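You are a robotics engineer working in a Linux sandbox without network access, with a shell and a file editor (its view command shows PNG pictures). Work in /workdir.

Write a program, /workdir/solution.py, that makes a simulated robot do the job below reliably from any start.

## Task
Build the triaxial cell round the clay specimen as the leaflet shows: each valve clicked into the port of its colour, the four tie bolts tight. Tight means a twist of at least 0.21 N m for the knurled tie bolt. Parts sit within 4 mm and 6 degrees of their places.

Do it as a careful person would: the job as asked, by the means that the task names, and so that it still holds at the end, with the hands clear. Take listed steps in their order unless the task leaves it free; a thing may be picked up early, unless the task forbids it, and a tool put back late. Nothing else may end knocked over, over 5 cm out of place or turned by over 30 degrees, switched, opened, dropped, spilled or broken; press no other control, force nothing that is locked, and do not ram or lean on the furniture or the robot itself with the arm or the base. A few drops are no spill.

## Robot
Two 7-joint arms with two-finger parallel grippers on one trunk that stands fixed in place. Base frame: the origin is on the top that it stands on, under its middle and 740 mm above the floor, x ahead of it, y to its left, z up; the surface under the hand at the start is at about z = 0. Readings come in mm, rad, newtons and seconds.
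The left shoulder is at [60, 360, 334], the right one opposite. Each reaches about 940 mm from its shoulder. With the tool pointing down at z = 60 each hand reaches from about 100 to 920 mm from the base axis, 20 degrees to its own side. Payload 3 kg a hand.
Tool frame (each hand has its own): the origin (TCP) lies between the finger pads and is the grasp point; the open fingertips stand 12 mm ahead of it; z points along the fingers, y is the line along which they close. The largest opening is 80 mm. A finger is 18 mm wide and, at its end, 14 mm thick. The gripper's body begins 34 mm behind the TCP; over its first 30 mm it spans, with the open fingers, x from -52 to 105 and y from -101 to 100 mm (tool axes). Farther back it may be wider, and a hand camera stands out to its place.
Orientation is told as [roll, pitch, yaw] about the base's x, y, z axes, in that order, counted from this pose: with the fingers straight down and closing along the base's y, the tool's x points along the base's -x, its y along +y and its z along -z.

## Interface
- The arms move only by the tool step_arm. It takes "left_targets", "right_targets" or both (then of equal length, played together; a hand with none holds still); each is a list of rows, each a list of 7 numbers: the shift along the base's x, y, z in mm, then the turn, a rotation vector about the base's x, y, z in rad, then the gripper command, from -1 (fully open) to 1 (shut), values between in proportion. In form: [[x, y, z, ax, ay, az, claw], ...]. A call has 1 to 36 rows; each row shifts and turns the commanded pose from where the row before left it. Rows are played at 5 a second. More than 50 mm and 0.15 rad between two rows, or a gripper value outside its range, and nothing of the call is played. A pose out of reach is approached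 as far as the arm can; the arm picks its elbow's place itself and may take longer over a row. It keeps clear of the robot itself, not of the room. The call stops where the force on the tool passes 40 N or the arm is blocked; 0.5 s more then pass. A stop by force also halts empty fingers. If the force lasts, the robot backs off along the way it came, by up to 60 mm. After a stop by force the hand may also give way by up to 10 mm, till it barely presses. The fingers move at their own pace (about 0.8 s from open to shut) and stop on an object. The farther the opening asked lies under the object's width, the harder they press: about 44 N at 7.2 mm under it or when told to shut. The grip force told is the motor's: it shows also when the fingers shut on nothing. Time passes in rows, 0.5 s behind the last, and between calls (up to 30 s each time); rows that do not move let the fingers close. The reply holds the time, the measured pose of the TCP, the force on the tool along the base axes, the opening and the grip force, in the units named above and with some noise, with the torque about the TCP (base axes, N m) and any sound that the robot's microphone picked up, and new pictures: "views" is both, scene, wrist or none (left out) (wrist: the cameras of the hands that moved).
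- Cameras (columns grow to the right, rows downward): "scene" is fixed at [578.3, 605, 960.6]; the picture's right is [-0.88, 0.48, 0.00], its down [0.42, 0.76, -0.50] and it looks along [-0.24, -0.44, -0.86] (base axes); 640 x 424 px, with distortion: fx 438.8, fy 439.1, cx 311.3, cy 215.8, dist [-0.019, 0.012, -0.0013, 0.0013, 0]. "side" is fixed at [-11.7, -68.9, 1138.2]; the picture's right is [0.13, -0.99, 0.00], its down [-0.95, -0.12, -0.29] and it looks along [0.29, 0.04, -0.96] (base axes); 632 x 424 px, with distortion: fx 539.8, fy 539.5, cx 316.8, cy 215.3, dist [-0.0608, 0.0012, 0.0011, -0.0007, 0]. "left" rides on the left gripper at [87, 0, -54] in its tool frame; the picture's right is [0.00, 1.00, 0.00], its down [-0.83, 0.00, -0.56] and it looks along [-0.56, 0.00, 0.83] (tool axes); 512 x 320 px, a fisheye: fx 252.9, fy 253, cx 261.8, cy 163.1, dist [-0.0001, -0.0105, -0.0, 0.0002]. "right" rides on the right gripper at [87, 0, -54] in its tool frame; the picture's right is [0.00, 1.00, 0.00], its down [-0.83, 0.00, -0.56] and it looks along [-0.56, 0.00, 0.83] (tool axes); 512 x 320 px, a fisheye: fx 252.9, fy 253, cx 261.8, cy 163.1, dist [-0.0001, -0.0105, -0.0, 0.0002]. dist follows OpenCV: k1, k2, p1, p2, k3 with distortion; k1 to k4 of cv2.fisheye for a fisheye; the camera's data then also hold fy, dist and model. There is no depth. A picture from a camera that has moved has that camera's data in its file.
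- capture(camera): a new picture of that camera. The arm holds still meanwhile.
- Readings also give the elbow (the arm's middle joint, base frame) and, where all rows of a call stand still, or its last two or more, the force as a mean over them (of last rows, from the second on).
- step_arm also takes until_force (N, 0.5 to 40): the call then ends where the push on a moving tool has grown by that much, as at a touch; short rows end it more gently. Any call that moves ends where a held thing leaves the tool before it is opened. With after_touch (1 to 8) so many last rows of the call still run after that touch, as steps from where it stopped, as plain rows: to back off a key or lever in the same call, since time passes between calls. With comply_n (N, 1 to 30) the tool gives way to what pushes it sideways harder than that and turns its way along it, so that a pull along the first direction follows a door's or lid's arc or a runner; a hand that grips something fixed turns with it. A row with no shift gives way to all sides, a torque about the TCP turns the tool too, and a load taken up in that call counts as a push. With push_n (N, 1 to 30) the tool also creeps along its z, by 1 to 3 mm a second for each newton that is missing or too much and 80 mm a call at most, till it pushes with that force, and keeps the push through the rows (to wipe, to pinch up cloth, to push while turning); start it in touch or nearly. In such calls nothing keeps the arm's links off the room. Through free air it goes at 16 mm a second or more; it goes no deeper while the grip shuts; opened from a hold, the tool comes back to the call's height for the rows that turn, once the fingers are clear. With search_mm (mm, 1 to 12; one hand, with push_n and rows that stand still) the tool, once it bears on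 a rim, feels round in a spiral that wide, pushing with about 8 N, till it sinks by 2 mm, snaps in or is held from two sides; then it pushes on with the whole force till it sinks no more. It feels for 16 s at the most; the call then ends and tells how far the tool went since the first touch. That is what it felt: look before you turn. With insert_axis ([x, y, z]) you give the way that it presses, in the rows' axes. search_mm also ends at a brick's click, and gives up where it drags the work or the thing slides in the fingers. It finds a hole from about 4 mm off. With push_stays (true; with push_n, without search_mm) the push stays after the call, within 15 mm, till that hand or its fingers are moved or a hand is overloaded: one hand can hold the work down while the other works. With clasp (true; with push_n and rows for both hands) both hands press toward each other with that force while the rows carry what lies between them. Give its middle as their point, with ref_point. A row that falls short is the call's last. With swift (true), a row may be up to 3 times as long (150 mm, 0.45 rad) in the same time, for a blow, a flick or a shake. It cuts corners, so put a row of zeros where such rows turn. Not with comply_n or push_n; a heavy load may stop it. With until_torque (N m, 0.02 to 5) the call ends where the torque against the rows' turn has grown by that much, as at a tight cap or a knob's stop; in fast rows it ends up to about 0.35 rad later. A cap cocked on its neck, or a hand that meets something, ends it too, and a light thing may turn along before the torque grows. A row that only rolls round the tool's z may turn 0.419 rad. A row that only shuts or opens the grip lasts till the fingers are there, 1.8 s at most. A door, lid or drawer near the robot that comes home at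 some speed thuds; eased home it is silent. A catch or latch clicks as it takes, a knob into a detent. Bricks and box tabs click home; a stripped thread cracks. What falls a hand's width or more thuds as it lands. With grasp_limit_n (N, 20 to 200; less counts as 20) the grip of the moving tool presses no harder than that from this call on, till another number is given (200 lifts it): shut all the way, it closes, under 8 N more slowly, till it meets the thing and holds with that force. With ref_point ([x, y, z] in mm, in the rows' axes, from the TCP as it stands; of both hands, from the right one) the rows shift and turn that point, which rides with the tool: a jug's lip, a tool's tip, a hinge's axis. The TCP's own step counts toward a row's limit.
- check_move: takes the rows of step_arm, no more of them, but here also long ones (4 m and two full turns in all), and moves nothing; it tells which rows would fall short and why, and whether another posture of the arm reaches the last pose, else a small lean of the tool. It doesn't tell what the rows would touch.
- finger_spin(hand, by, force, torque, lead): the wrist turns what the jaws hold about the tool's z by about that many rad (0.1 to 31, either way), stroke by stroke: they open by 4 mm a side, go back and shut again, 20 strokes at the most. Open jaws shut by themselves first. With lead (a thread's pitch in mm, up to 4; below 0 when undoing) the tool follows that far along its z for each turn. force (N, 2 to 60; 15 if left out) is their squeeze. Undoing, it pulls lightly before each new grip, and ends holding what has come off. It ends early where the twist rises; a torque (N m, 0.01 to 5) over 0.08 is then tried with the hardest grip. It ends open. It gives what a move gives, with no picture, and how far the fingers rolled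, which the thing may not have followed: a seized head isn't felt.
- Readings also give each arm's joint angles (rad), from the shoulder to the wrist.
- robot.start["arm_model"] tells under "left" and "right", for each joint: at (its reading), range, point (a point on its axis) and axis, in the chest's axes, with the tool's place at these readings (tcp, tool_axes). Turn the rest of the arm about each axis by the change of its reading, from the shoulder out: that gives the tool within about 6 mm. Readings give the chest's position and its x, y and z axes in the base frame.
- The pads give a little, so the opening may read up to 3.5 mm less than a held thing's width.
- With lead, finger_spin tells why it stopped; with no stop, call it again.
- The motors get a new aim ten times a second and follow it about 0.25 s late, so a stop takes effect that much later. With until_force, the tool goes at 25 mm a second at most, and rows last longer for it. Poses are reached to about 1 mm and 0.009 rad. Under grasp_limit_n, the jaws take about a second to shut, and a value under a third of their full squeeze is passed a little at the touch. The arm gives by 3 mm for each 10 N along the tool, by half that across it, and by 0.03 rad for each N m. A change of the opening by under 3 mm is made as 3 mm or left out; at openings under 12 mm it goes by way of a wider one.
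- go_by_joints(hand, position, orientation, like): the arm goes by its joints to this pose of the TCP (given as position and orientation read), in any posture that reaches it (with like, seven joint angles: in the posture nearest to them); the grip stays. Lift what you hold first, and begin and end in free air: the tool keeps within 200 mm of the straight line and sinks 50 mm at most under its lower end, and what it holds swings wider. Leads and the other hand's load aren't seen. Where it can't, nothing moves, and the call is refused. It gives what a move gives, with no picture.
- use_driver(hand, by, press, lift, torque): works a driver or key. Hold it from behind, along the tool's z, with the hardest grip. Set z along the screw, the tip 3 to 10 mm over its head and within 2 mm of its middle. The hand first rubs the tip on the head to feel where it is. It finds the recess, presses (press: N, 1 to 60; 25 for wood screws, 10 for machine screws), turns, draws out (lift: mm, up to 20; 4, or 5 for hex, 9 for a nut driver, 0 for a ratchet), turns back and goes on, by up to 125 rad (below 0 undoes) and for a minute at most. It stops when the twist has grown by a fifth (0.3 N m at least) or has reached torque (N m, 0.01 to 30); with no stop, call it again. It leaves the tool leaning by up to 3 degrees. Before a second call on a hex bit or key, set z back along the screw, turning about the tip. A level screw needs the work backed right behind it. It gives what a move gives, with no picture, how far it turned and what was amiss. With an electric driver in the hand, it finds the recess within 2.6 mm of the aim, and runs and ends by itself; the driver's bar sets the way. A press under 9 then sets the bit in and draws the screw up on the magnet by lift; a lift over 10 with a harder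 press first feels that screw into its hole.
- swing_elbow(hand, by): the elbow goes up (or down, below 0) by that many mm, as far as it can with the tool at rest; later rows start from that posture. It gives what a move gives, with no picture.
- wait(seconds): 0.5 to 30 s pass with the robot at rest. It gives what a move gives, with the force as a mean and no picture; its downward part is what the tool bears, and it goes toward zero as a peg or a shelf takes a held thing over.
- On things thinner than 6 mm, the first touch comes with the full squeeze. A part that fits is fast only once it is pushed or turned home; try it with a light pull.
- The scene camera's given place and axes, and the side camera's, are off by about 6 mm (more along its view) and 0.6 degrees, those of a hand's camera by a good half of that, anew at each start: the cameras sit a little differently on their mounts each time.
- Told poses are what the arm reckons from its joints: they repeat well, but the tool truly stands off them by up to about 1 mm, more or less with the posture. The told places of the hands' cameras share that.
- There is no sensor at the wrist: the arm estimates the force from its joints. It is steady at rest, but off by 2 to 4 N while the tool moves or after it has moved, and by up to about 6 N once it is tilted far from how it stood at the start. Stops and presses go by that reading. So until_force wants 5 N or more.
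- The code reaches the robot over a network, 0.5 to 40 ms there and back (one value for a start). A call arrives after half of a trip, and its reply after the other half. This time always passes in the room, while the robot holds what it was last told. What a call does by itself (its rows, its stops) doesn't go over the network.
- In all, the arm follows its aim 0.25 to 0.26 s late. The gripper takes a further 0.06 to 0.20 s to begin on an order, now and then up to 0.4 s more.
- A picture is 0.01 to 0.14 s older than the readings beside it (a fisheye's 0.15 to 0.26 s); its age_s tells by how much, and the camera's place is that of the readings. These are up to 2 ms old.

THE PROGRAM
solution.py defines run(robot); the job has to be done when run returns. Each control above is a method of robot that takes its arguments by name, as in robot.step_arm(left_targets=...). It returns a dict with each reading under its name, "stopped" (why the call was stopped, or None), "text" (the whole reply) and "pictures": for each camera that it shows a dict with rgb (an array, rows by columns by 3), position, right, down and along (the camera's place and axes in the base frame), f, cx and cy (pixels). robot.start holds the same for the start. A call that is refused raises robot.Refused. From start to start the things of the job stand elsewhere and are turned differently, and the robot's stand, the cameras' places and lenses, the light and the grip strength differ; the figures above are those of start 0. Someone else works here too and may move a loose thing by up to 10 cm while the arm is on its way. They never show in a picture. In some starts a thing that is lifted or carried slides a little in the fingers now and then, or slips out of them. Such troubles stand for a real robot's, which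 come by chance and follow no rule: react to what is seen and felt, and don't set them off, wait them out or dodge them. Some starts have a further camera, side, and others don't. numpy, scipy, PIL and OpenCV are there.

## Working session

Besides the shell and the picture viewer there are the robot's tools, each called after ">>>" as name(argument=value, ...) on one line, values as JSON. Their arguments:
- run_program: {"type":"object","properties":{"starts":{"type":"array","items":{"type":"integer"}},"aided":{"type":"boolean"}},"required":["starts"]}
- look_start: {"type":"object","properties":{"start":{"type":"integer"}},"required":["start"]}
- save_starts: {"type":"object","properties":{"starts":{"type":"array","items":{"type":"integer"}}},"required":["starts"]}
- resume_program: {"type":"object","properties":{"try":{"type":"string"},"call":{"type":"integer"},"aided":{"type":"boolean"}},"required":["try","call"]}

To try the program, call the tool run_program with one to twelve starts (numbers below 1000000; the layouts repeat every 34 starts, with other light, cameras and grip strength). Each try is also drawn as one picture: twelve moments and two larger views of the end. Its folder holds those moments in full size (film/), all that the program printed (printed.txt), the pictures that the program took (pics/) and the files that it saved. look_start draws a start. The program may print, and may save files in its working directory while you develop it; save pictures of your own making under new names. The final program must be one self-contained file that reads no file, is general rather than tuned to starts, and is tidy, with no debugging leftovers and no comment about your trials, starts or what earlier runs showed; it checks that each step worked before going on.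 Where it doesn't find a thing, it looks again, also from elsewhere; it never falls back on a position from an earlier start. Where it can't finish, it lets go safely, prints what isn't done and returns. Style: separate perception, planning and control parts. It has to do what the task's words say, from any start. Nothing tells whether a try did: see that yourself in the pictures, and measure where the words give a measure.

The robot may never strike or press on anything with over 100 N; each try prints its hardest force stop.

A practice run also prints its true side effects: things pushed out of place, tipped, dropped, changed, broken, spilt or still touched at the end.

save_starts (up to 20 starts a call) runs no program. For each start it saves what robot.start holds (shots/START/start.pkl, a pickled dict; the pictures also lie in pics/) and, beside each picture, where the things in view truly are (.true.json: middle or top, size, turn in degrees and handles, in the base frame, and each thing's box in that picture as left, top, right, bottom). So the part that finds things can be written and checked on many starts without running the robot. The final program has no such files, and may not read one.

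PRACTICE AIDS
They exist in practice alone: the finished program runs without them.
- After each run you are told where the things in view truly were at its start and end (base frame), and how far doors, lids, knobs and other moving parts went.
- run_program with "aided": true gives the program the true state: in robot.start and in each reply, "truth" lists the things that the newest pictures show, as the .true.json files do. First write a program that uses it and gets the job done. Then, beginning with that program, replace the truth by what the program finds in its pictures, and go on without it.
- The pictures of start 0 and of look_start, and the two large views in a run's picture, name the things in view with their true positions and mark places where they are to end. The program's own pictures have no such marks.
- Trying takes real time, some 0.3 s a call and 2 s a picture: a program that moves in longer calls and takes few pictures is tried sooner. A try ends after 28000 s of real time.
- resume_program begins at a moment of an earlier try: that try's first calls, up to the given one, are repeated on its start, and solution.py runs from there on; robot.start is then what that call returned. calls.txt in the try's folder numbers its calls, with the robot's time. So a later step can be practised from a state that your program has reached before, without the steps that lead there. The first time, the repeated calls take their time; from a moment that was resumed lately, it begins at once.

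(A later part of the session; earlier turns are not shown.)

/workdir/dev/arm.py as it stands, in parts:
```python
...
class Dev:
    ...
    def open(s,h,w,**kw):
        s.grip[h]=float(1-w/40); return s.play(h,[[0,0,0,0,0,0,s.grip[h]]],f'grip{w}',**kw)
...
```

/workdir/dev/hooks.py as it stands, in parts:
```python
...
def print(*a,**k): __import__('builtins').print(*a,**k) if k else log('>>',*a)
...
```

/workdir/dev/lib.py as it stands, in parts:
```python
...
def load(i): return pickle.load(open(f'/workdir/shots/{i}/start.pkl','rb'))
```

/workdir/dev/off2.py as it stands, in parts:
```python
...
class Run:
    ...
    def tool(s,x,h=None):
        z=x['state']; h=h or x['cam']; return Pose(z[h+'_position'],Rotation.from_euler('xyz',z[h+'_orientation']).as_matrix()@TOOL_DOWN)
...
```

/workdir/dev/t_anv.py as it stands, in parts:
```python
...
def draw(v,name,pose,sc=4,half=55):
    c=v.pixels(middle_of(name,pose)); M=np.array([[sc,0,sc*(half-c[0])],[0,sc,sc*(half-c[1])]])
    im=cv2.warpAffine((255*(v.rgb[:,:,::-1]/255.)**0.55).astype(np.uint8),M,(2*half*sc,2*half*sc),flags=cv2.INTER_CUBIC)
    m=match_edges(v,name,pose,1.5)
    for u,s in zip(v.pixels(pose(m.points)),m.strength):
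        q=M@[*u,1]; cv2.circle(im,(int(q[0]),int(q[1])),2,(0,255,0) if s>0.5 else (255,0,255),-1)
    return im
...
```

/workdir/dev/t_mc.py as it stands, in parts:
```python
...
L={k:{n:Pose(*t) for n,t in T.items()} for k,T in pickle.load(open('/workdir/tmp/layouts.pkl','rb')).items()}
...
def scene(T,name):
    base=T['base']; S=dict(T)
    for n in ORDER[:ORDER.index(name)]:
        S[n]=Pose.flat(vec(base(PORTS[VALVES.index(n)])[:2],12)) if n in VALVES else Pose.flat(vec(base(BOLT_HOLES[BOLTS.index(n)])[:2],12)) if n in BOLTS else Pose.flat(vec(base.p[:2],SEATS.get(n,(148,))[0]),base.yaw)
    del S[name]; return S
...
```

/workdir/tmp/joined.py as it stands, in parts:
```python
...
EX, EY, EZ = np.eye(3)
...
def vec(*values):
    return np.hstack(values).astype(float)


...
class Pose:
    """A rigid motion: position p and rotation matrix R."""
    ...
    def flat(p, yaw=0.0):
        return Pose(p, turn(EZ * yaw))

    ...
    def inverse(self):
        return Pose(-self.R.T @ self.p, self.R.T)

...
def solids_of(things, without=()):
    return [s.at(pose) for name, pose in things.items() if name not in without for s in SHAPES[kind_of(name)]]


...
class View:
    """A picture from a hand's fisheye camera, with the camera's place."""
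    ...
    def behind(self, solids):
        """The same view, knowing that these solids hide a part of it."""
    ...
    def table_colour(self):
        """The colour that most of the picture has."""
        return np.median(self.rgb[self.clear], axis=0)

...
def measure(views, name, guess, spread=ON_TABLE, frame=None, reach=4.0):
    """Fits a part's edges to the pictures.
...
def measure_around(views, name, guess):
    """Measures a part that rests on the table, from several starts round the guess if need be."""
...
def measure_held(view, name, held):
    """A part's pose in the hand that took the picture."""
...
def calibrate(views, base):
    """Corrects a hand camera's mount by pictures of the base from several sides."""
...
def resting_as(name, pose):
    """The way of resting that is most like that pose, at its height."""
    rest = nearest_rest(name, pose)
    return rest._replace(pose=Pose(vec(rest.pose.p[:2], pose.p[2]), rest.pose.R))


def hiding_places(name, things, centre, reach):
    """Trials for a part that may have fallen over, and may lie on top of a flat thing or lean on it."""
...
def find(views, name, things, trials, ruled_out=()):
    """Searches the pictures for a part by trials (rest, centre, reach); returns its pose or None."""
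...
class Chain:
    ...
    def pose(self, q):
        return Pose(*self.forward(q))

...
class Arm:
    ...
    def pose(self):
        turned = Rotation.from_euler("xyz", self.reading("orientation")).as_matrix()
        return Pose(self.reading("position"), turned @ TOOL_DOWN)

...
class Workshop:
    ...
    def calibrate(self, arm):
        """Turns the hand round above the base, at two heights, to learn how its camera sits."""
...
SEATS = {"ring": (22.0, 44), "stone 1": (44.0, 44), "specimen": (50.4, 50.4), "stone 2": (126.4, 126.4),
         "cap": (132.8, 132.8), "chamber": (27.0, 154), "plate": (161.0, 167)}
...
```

View /workdir/tmp/a.png

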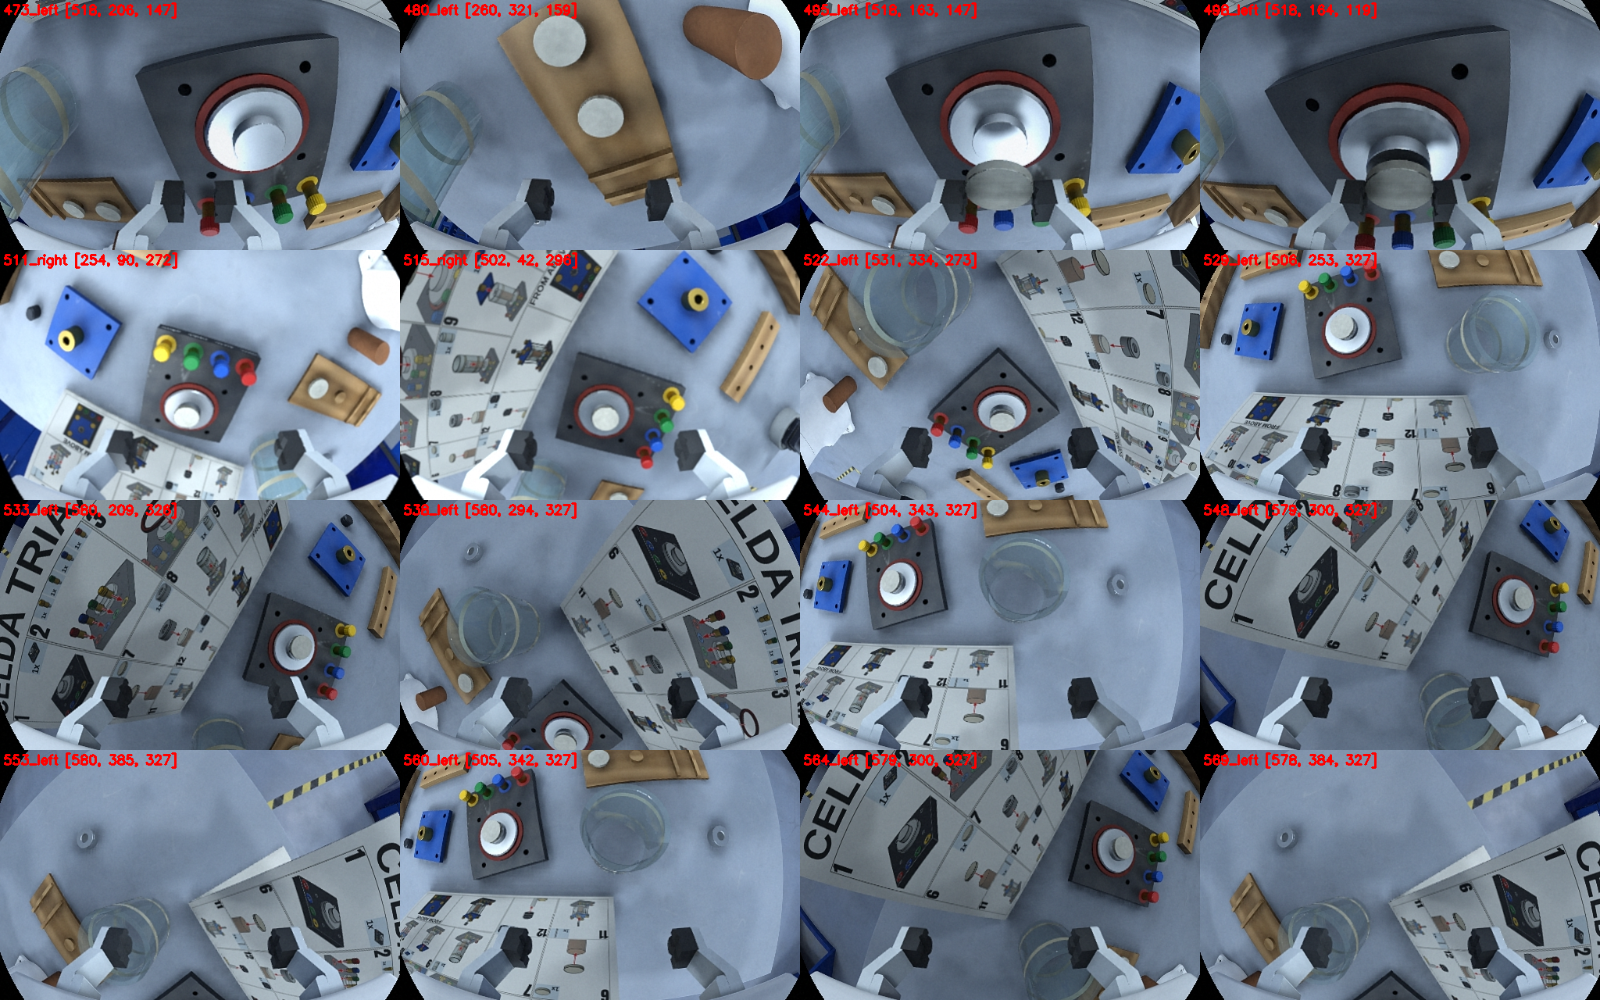

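View /workdir/tmp/b.png

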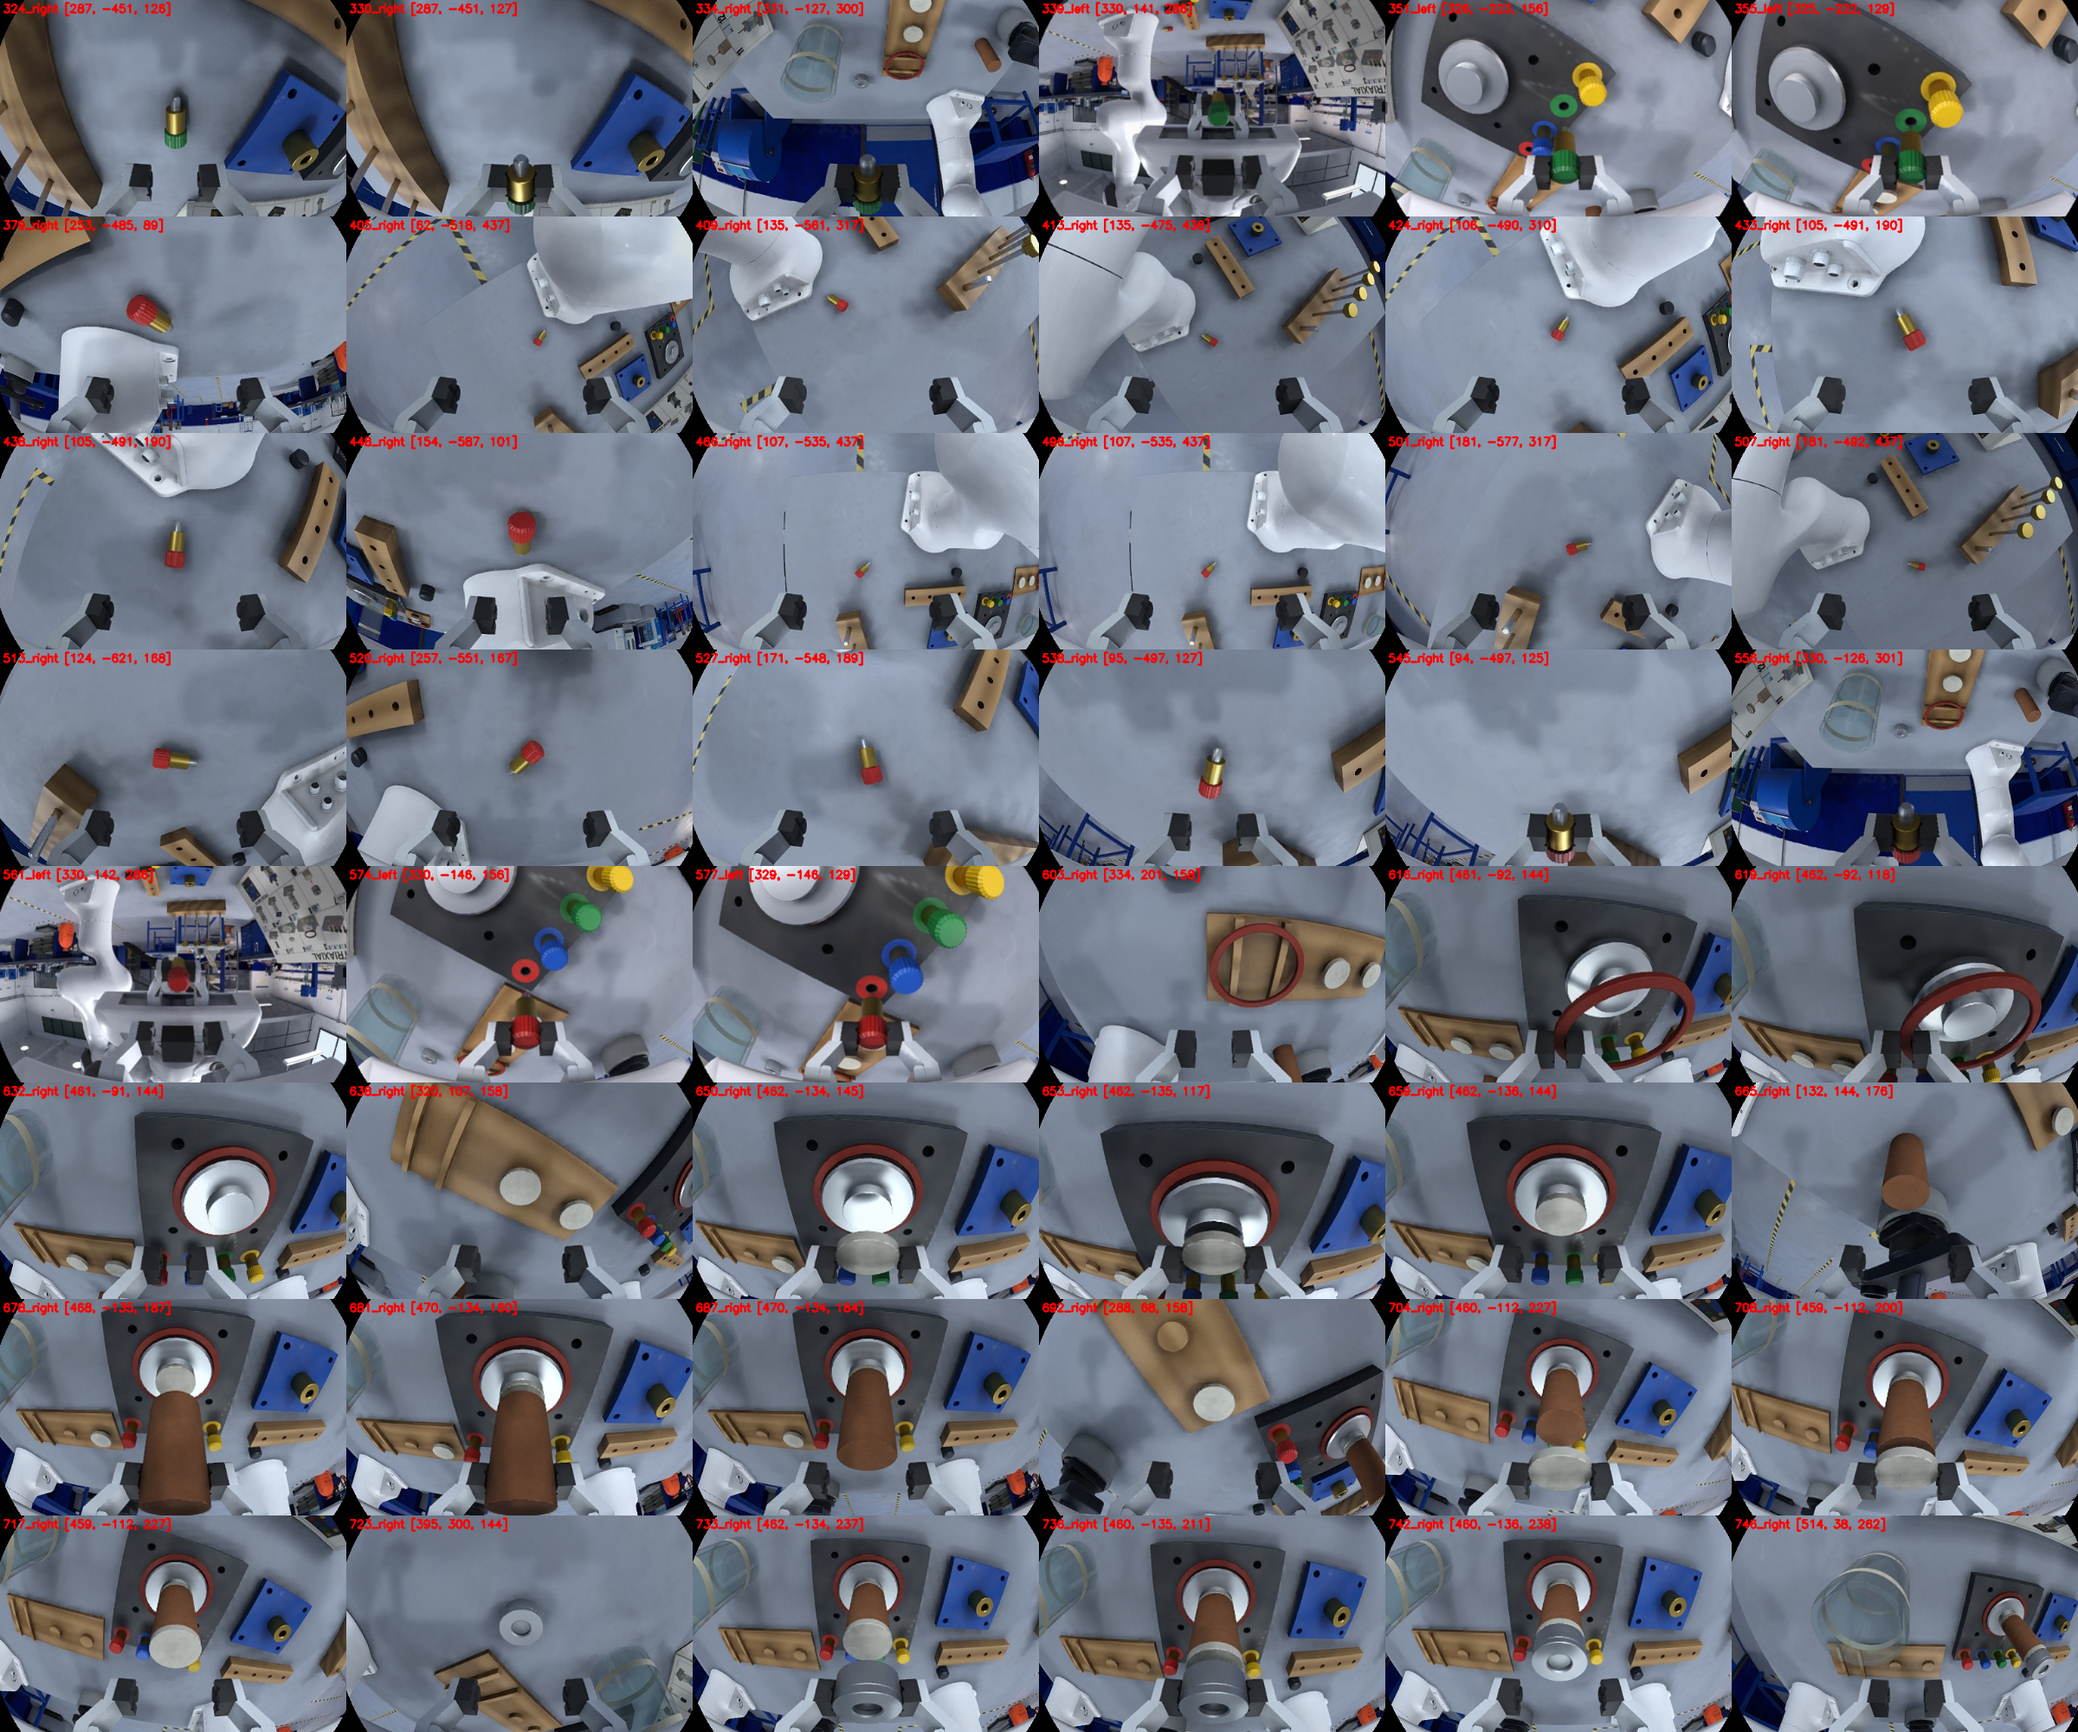

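```bash
cd /workdir/dev && cat > t_195.py <<'EOF'
from off2 import *
import json,os,copy
r=Run('067_start59')
def loadv(d,k,hand,eye,opening=50):
    f=f'/workdir/runs/{d}/pics/{k:03d}_{hand}'; p=json.load(open(f+'.json')); p['rgb']=cv2.imread(f+'.png')[:,:,::-1].copy()
    return View(p,eye,opening,np.zeros((0,4)))
def eye_for(d,hand,base):
    e=copy.copy(r.eyes[hand]); e.correction=Pose(); e.calibrated=False
    ks=sorted(int(os.path.basename(f).split('_')[0]) for f in glob.glob(f'/workdir/runs/{d}/pics/*_{hand}.png'))[1:]
    e.white=np.median([loadv(d,k,hand,e).table_colour() for k in ks[:6]],0)
    fit=calibrate([loadv(d,k,hand,e,80) for k in ks[6:14]],base); print('cal',hand,fit.quality,fit.pose.p,e.correction.p); return e,fit.pose
def B(x,y,yaw): y_=np.radians(yaw); return Pose.flat([x-24*np.sin(y_),y+24*np.cos(y_),0],y_)
d='068_start195'; e,base=eye_for(d,'right',B(351,-133,-93)); ims=[]
for k in (659,687,704,708,717,733,736,742,756,762):
    v=loadv(d,k,'right',e); b=measure_around([v],'base',base); out=f'{k} tcp {v.tool.p.round(1)} base q{b.quality:.2f} {b.pose.p[:2].round(1)}'
    for n,ks in (('stone 1',(659,)),('specimen',(687,704)),('stone 2',(717,733)),('cap',(742,756,762))):
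        if k in ks:
            fs=[measure([v],n,Pose(vec(b.pose.p[:2]+[dx,0],SEATS[n][0])),reach=6) for dx in (0,-2,-4,-6,2)]
            out+=f' {n} '+' '.join(f'q{f.quality:.2f}{(f.pose.p-b.pose.p)[:2].round(1)}' for f in fs); ims.append(draw(v,n,fs[0].pose))
    if k in (704,708):
        held=Pose.tool(13*EZ).inverse(); f=measure_held(v,'stone 2',held); out+=f' held q{f.quality:.2f} {f.pose.p.round(1)}'; ims.append(draw(v,'stone 2',v.tool*f.pose))
    print(out)
while len(ims)%5: ims.append(ims[0]*0)
cv2.imwrite('/workdir/tmp/c.png',cv2.resize(np.vstack([np.hstack(ims[i:i+5]) for i in range(0,len(ims),5)]),None,fx=0.8,fy=0.8))
d='068_start177'; b=B(408,158,-77); el,b=eye_for(d,'left',b); er,_=eye_for(d,'right',b)
V=[loadv(d,511,'right',er,80),loadv(d,515,'right',er,80),loadv(d,522,'left',el,80)]
from t_mc import L,scene
T=scene(L[7],'stone 1'); T['base']=b; V=[v.behind(solids_of(T)) for v in V]; last=Pose(vec(b.p[:2],44))
for tr in ([],[(resting_as('stone 1',last),last.p,130)]):
    p=find(V,'stone 1',T,tr+hiding_places('stone 1',T,last.p,190)); print('177',p and p.p)
EOF
timeout 120 python3 t_195.py
```

```text
cal right 0.9775381963010569 [ 375.3  -134.74    0.  ] [ 1.58 -1.23  3.89]
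659 tcp [ 375.  -134.8   92. ] base q0.84 [ 375.2 -134.7] stone 1 q0.93[ 0.  -0.1] q0.92[ 0.  -0.1] q0.40[-4.2  0.1] q0.40[-4.4  0.1] q0.92[ 0.  -0.1]
687 tcp [ 376.4 -134.5  146.1] base q0.68 [ 375.2 -134.4] specimen q0.93[-0.2  0. ] q0.93[-0.2  0. ] q0.92[-0.2  0. ] q0.93[-0.2  0. ] q0.93[-0.2  0. ]
704 tcp [ 375.5 -134.3  175. ] base q0.63 [ 375.2 -134.7] specimen q0.92[-0.2 -0.1] q0.94[-0.2 -0.1] q0.92[-0.2 -0.1] q0.94[-0.2 -0.1] q0.92[-0.2 -0.1] held q0.84 [ 0.   0.1 13.2]
708 tcp [ 375.1 -135.   147.7] base q0.66 [ 375.1 -134.5] held q0.86 [ 0.   0.  13.2]
717 tcp [ 374.5 -134.8  174.7] base q0.60 [ 375.1 -134.6] stone 2 q0.94[ 0.  -0.2] q0.96[ 0.  -0.2] q0.95[ 0.  -0.1] q0.29[-4.4 -0.8] q0.95[ 0.  -0.2]
733 tcp [ 375.  -134.7  183.8] base q0.67 [ 375.2 -134.6] stone 2 q0.88[ 0.1 -0.1] q0.88[ 0.1 -0.1] q0.88[ 0.1 -0.1] q0.32[-5.   0.1] q0.88[ 0.1 -0.1]
736 tcp [ 374.3 -134.3  156.8] base q0.70 [ 375.2 -134.7]
742 tcp [ 374.3 -135.2  183.3] base q0.73 [ 375.3 -134.6] cap q0.83[-0.1 -0. ] q0.84[-0.1 -0. ] q0.83[-0.1 -0. ] q0.22[-7.2  1. ] q0.85[-0.1 -0. ]
756 tcp [ 397.5 -171.9  322.9] base q0.68 [ 375.2 -134.4] cap q0.85[ 0.2 -0.2] q0.85[ 0.2 -0.2] q0.85[ 0.2 -0.2] q0.86[ 0.2 -0.2] q0.84[ 0.2 -0.2]
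762 tcp [ 396.7 -171.4  296. ] base q0.72 [ 375.1 -134.5] cap q0.87[ 0.2 -0.1] q0.87[ 0.2 -0.1] q0.87[ 0.2 -0.1] q0.36[-9.2  0. ] q0.87[ 0.2 -0.1]
cal left 0.9665725013094963 [431.15 163.39   0.  ] [ 2.7   1.51 -1.46]
cal right 0.9475280230970561 [431.57 163.53   0.  ] [-0.94  0.75 -1.1 ]
177 [554.53  88.28  17.  ]
177 [430.49 160.24  44.  ]
```

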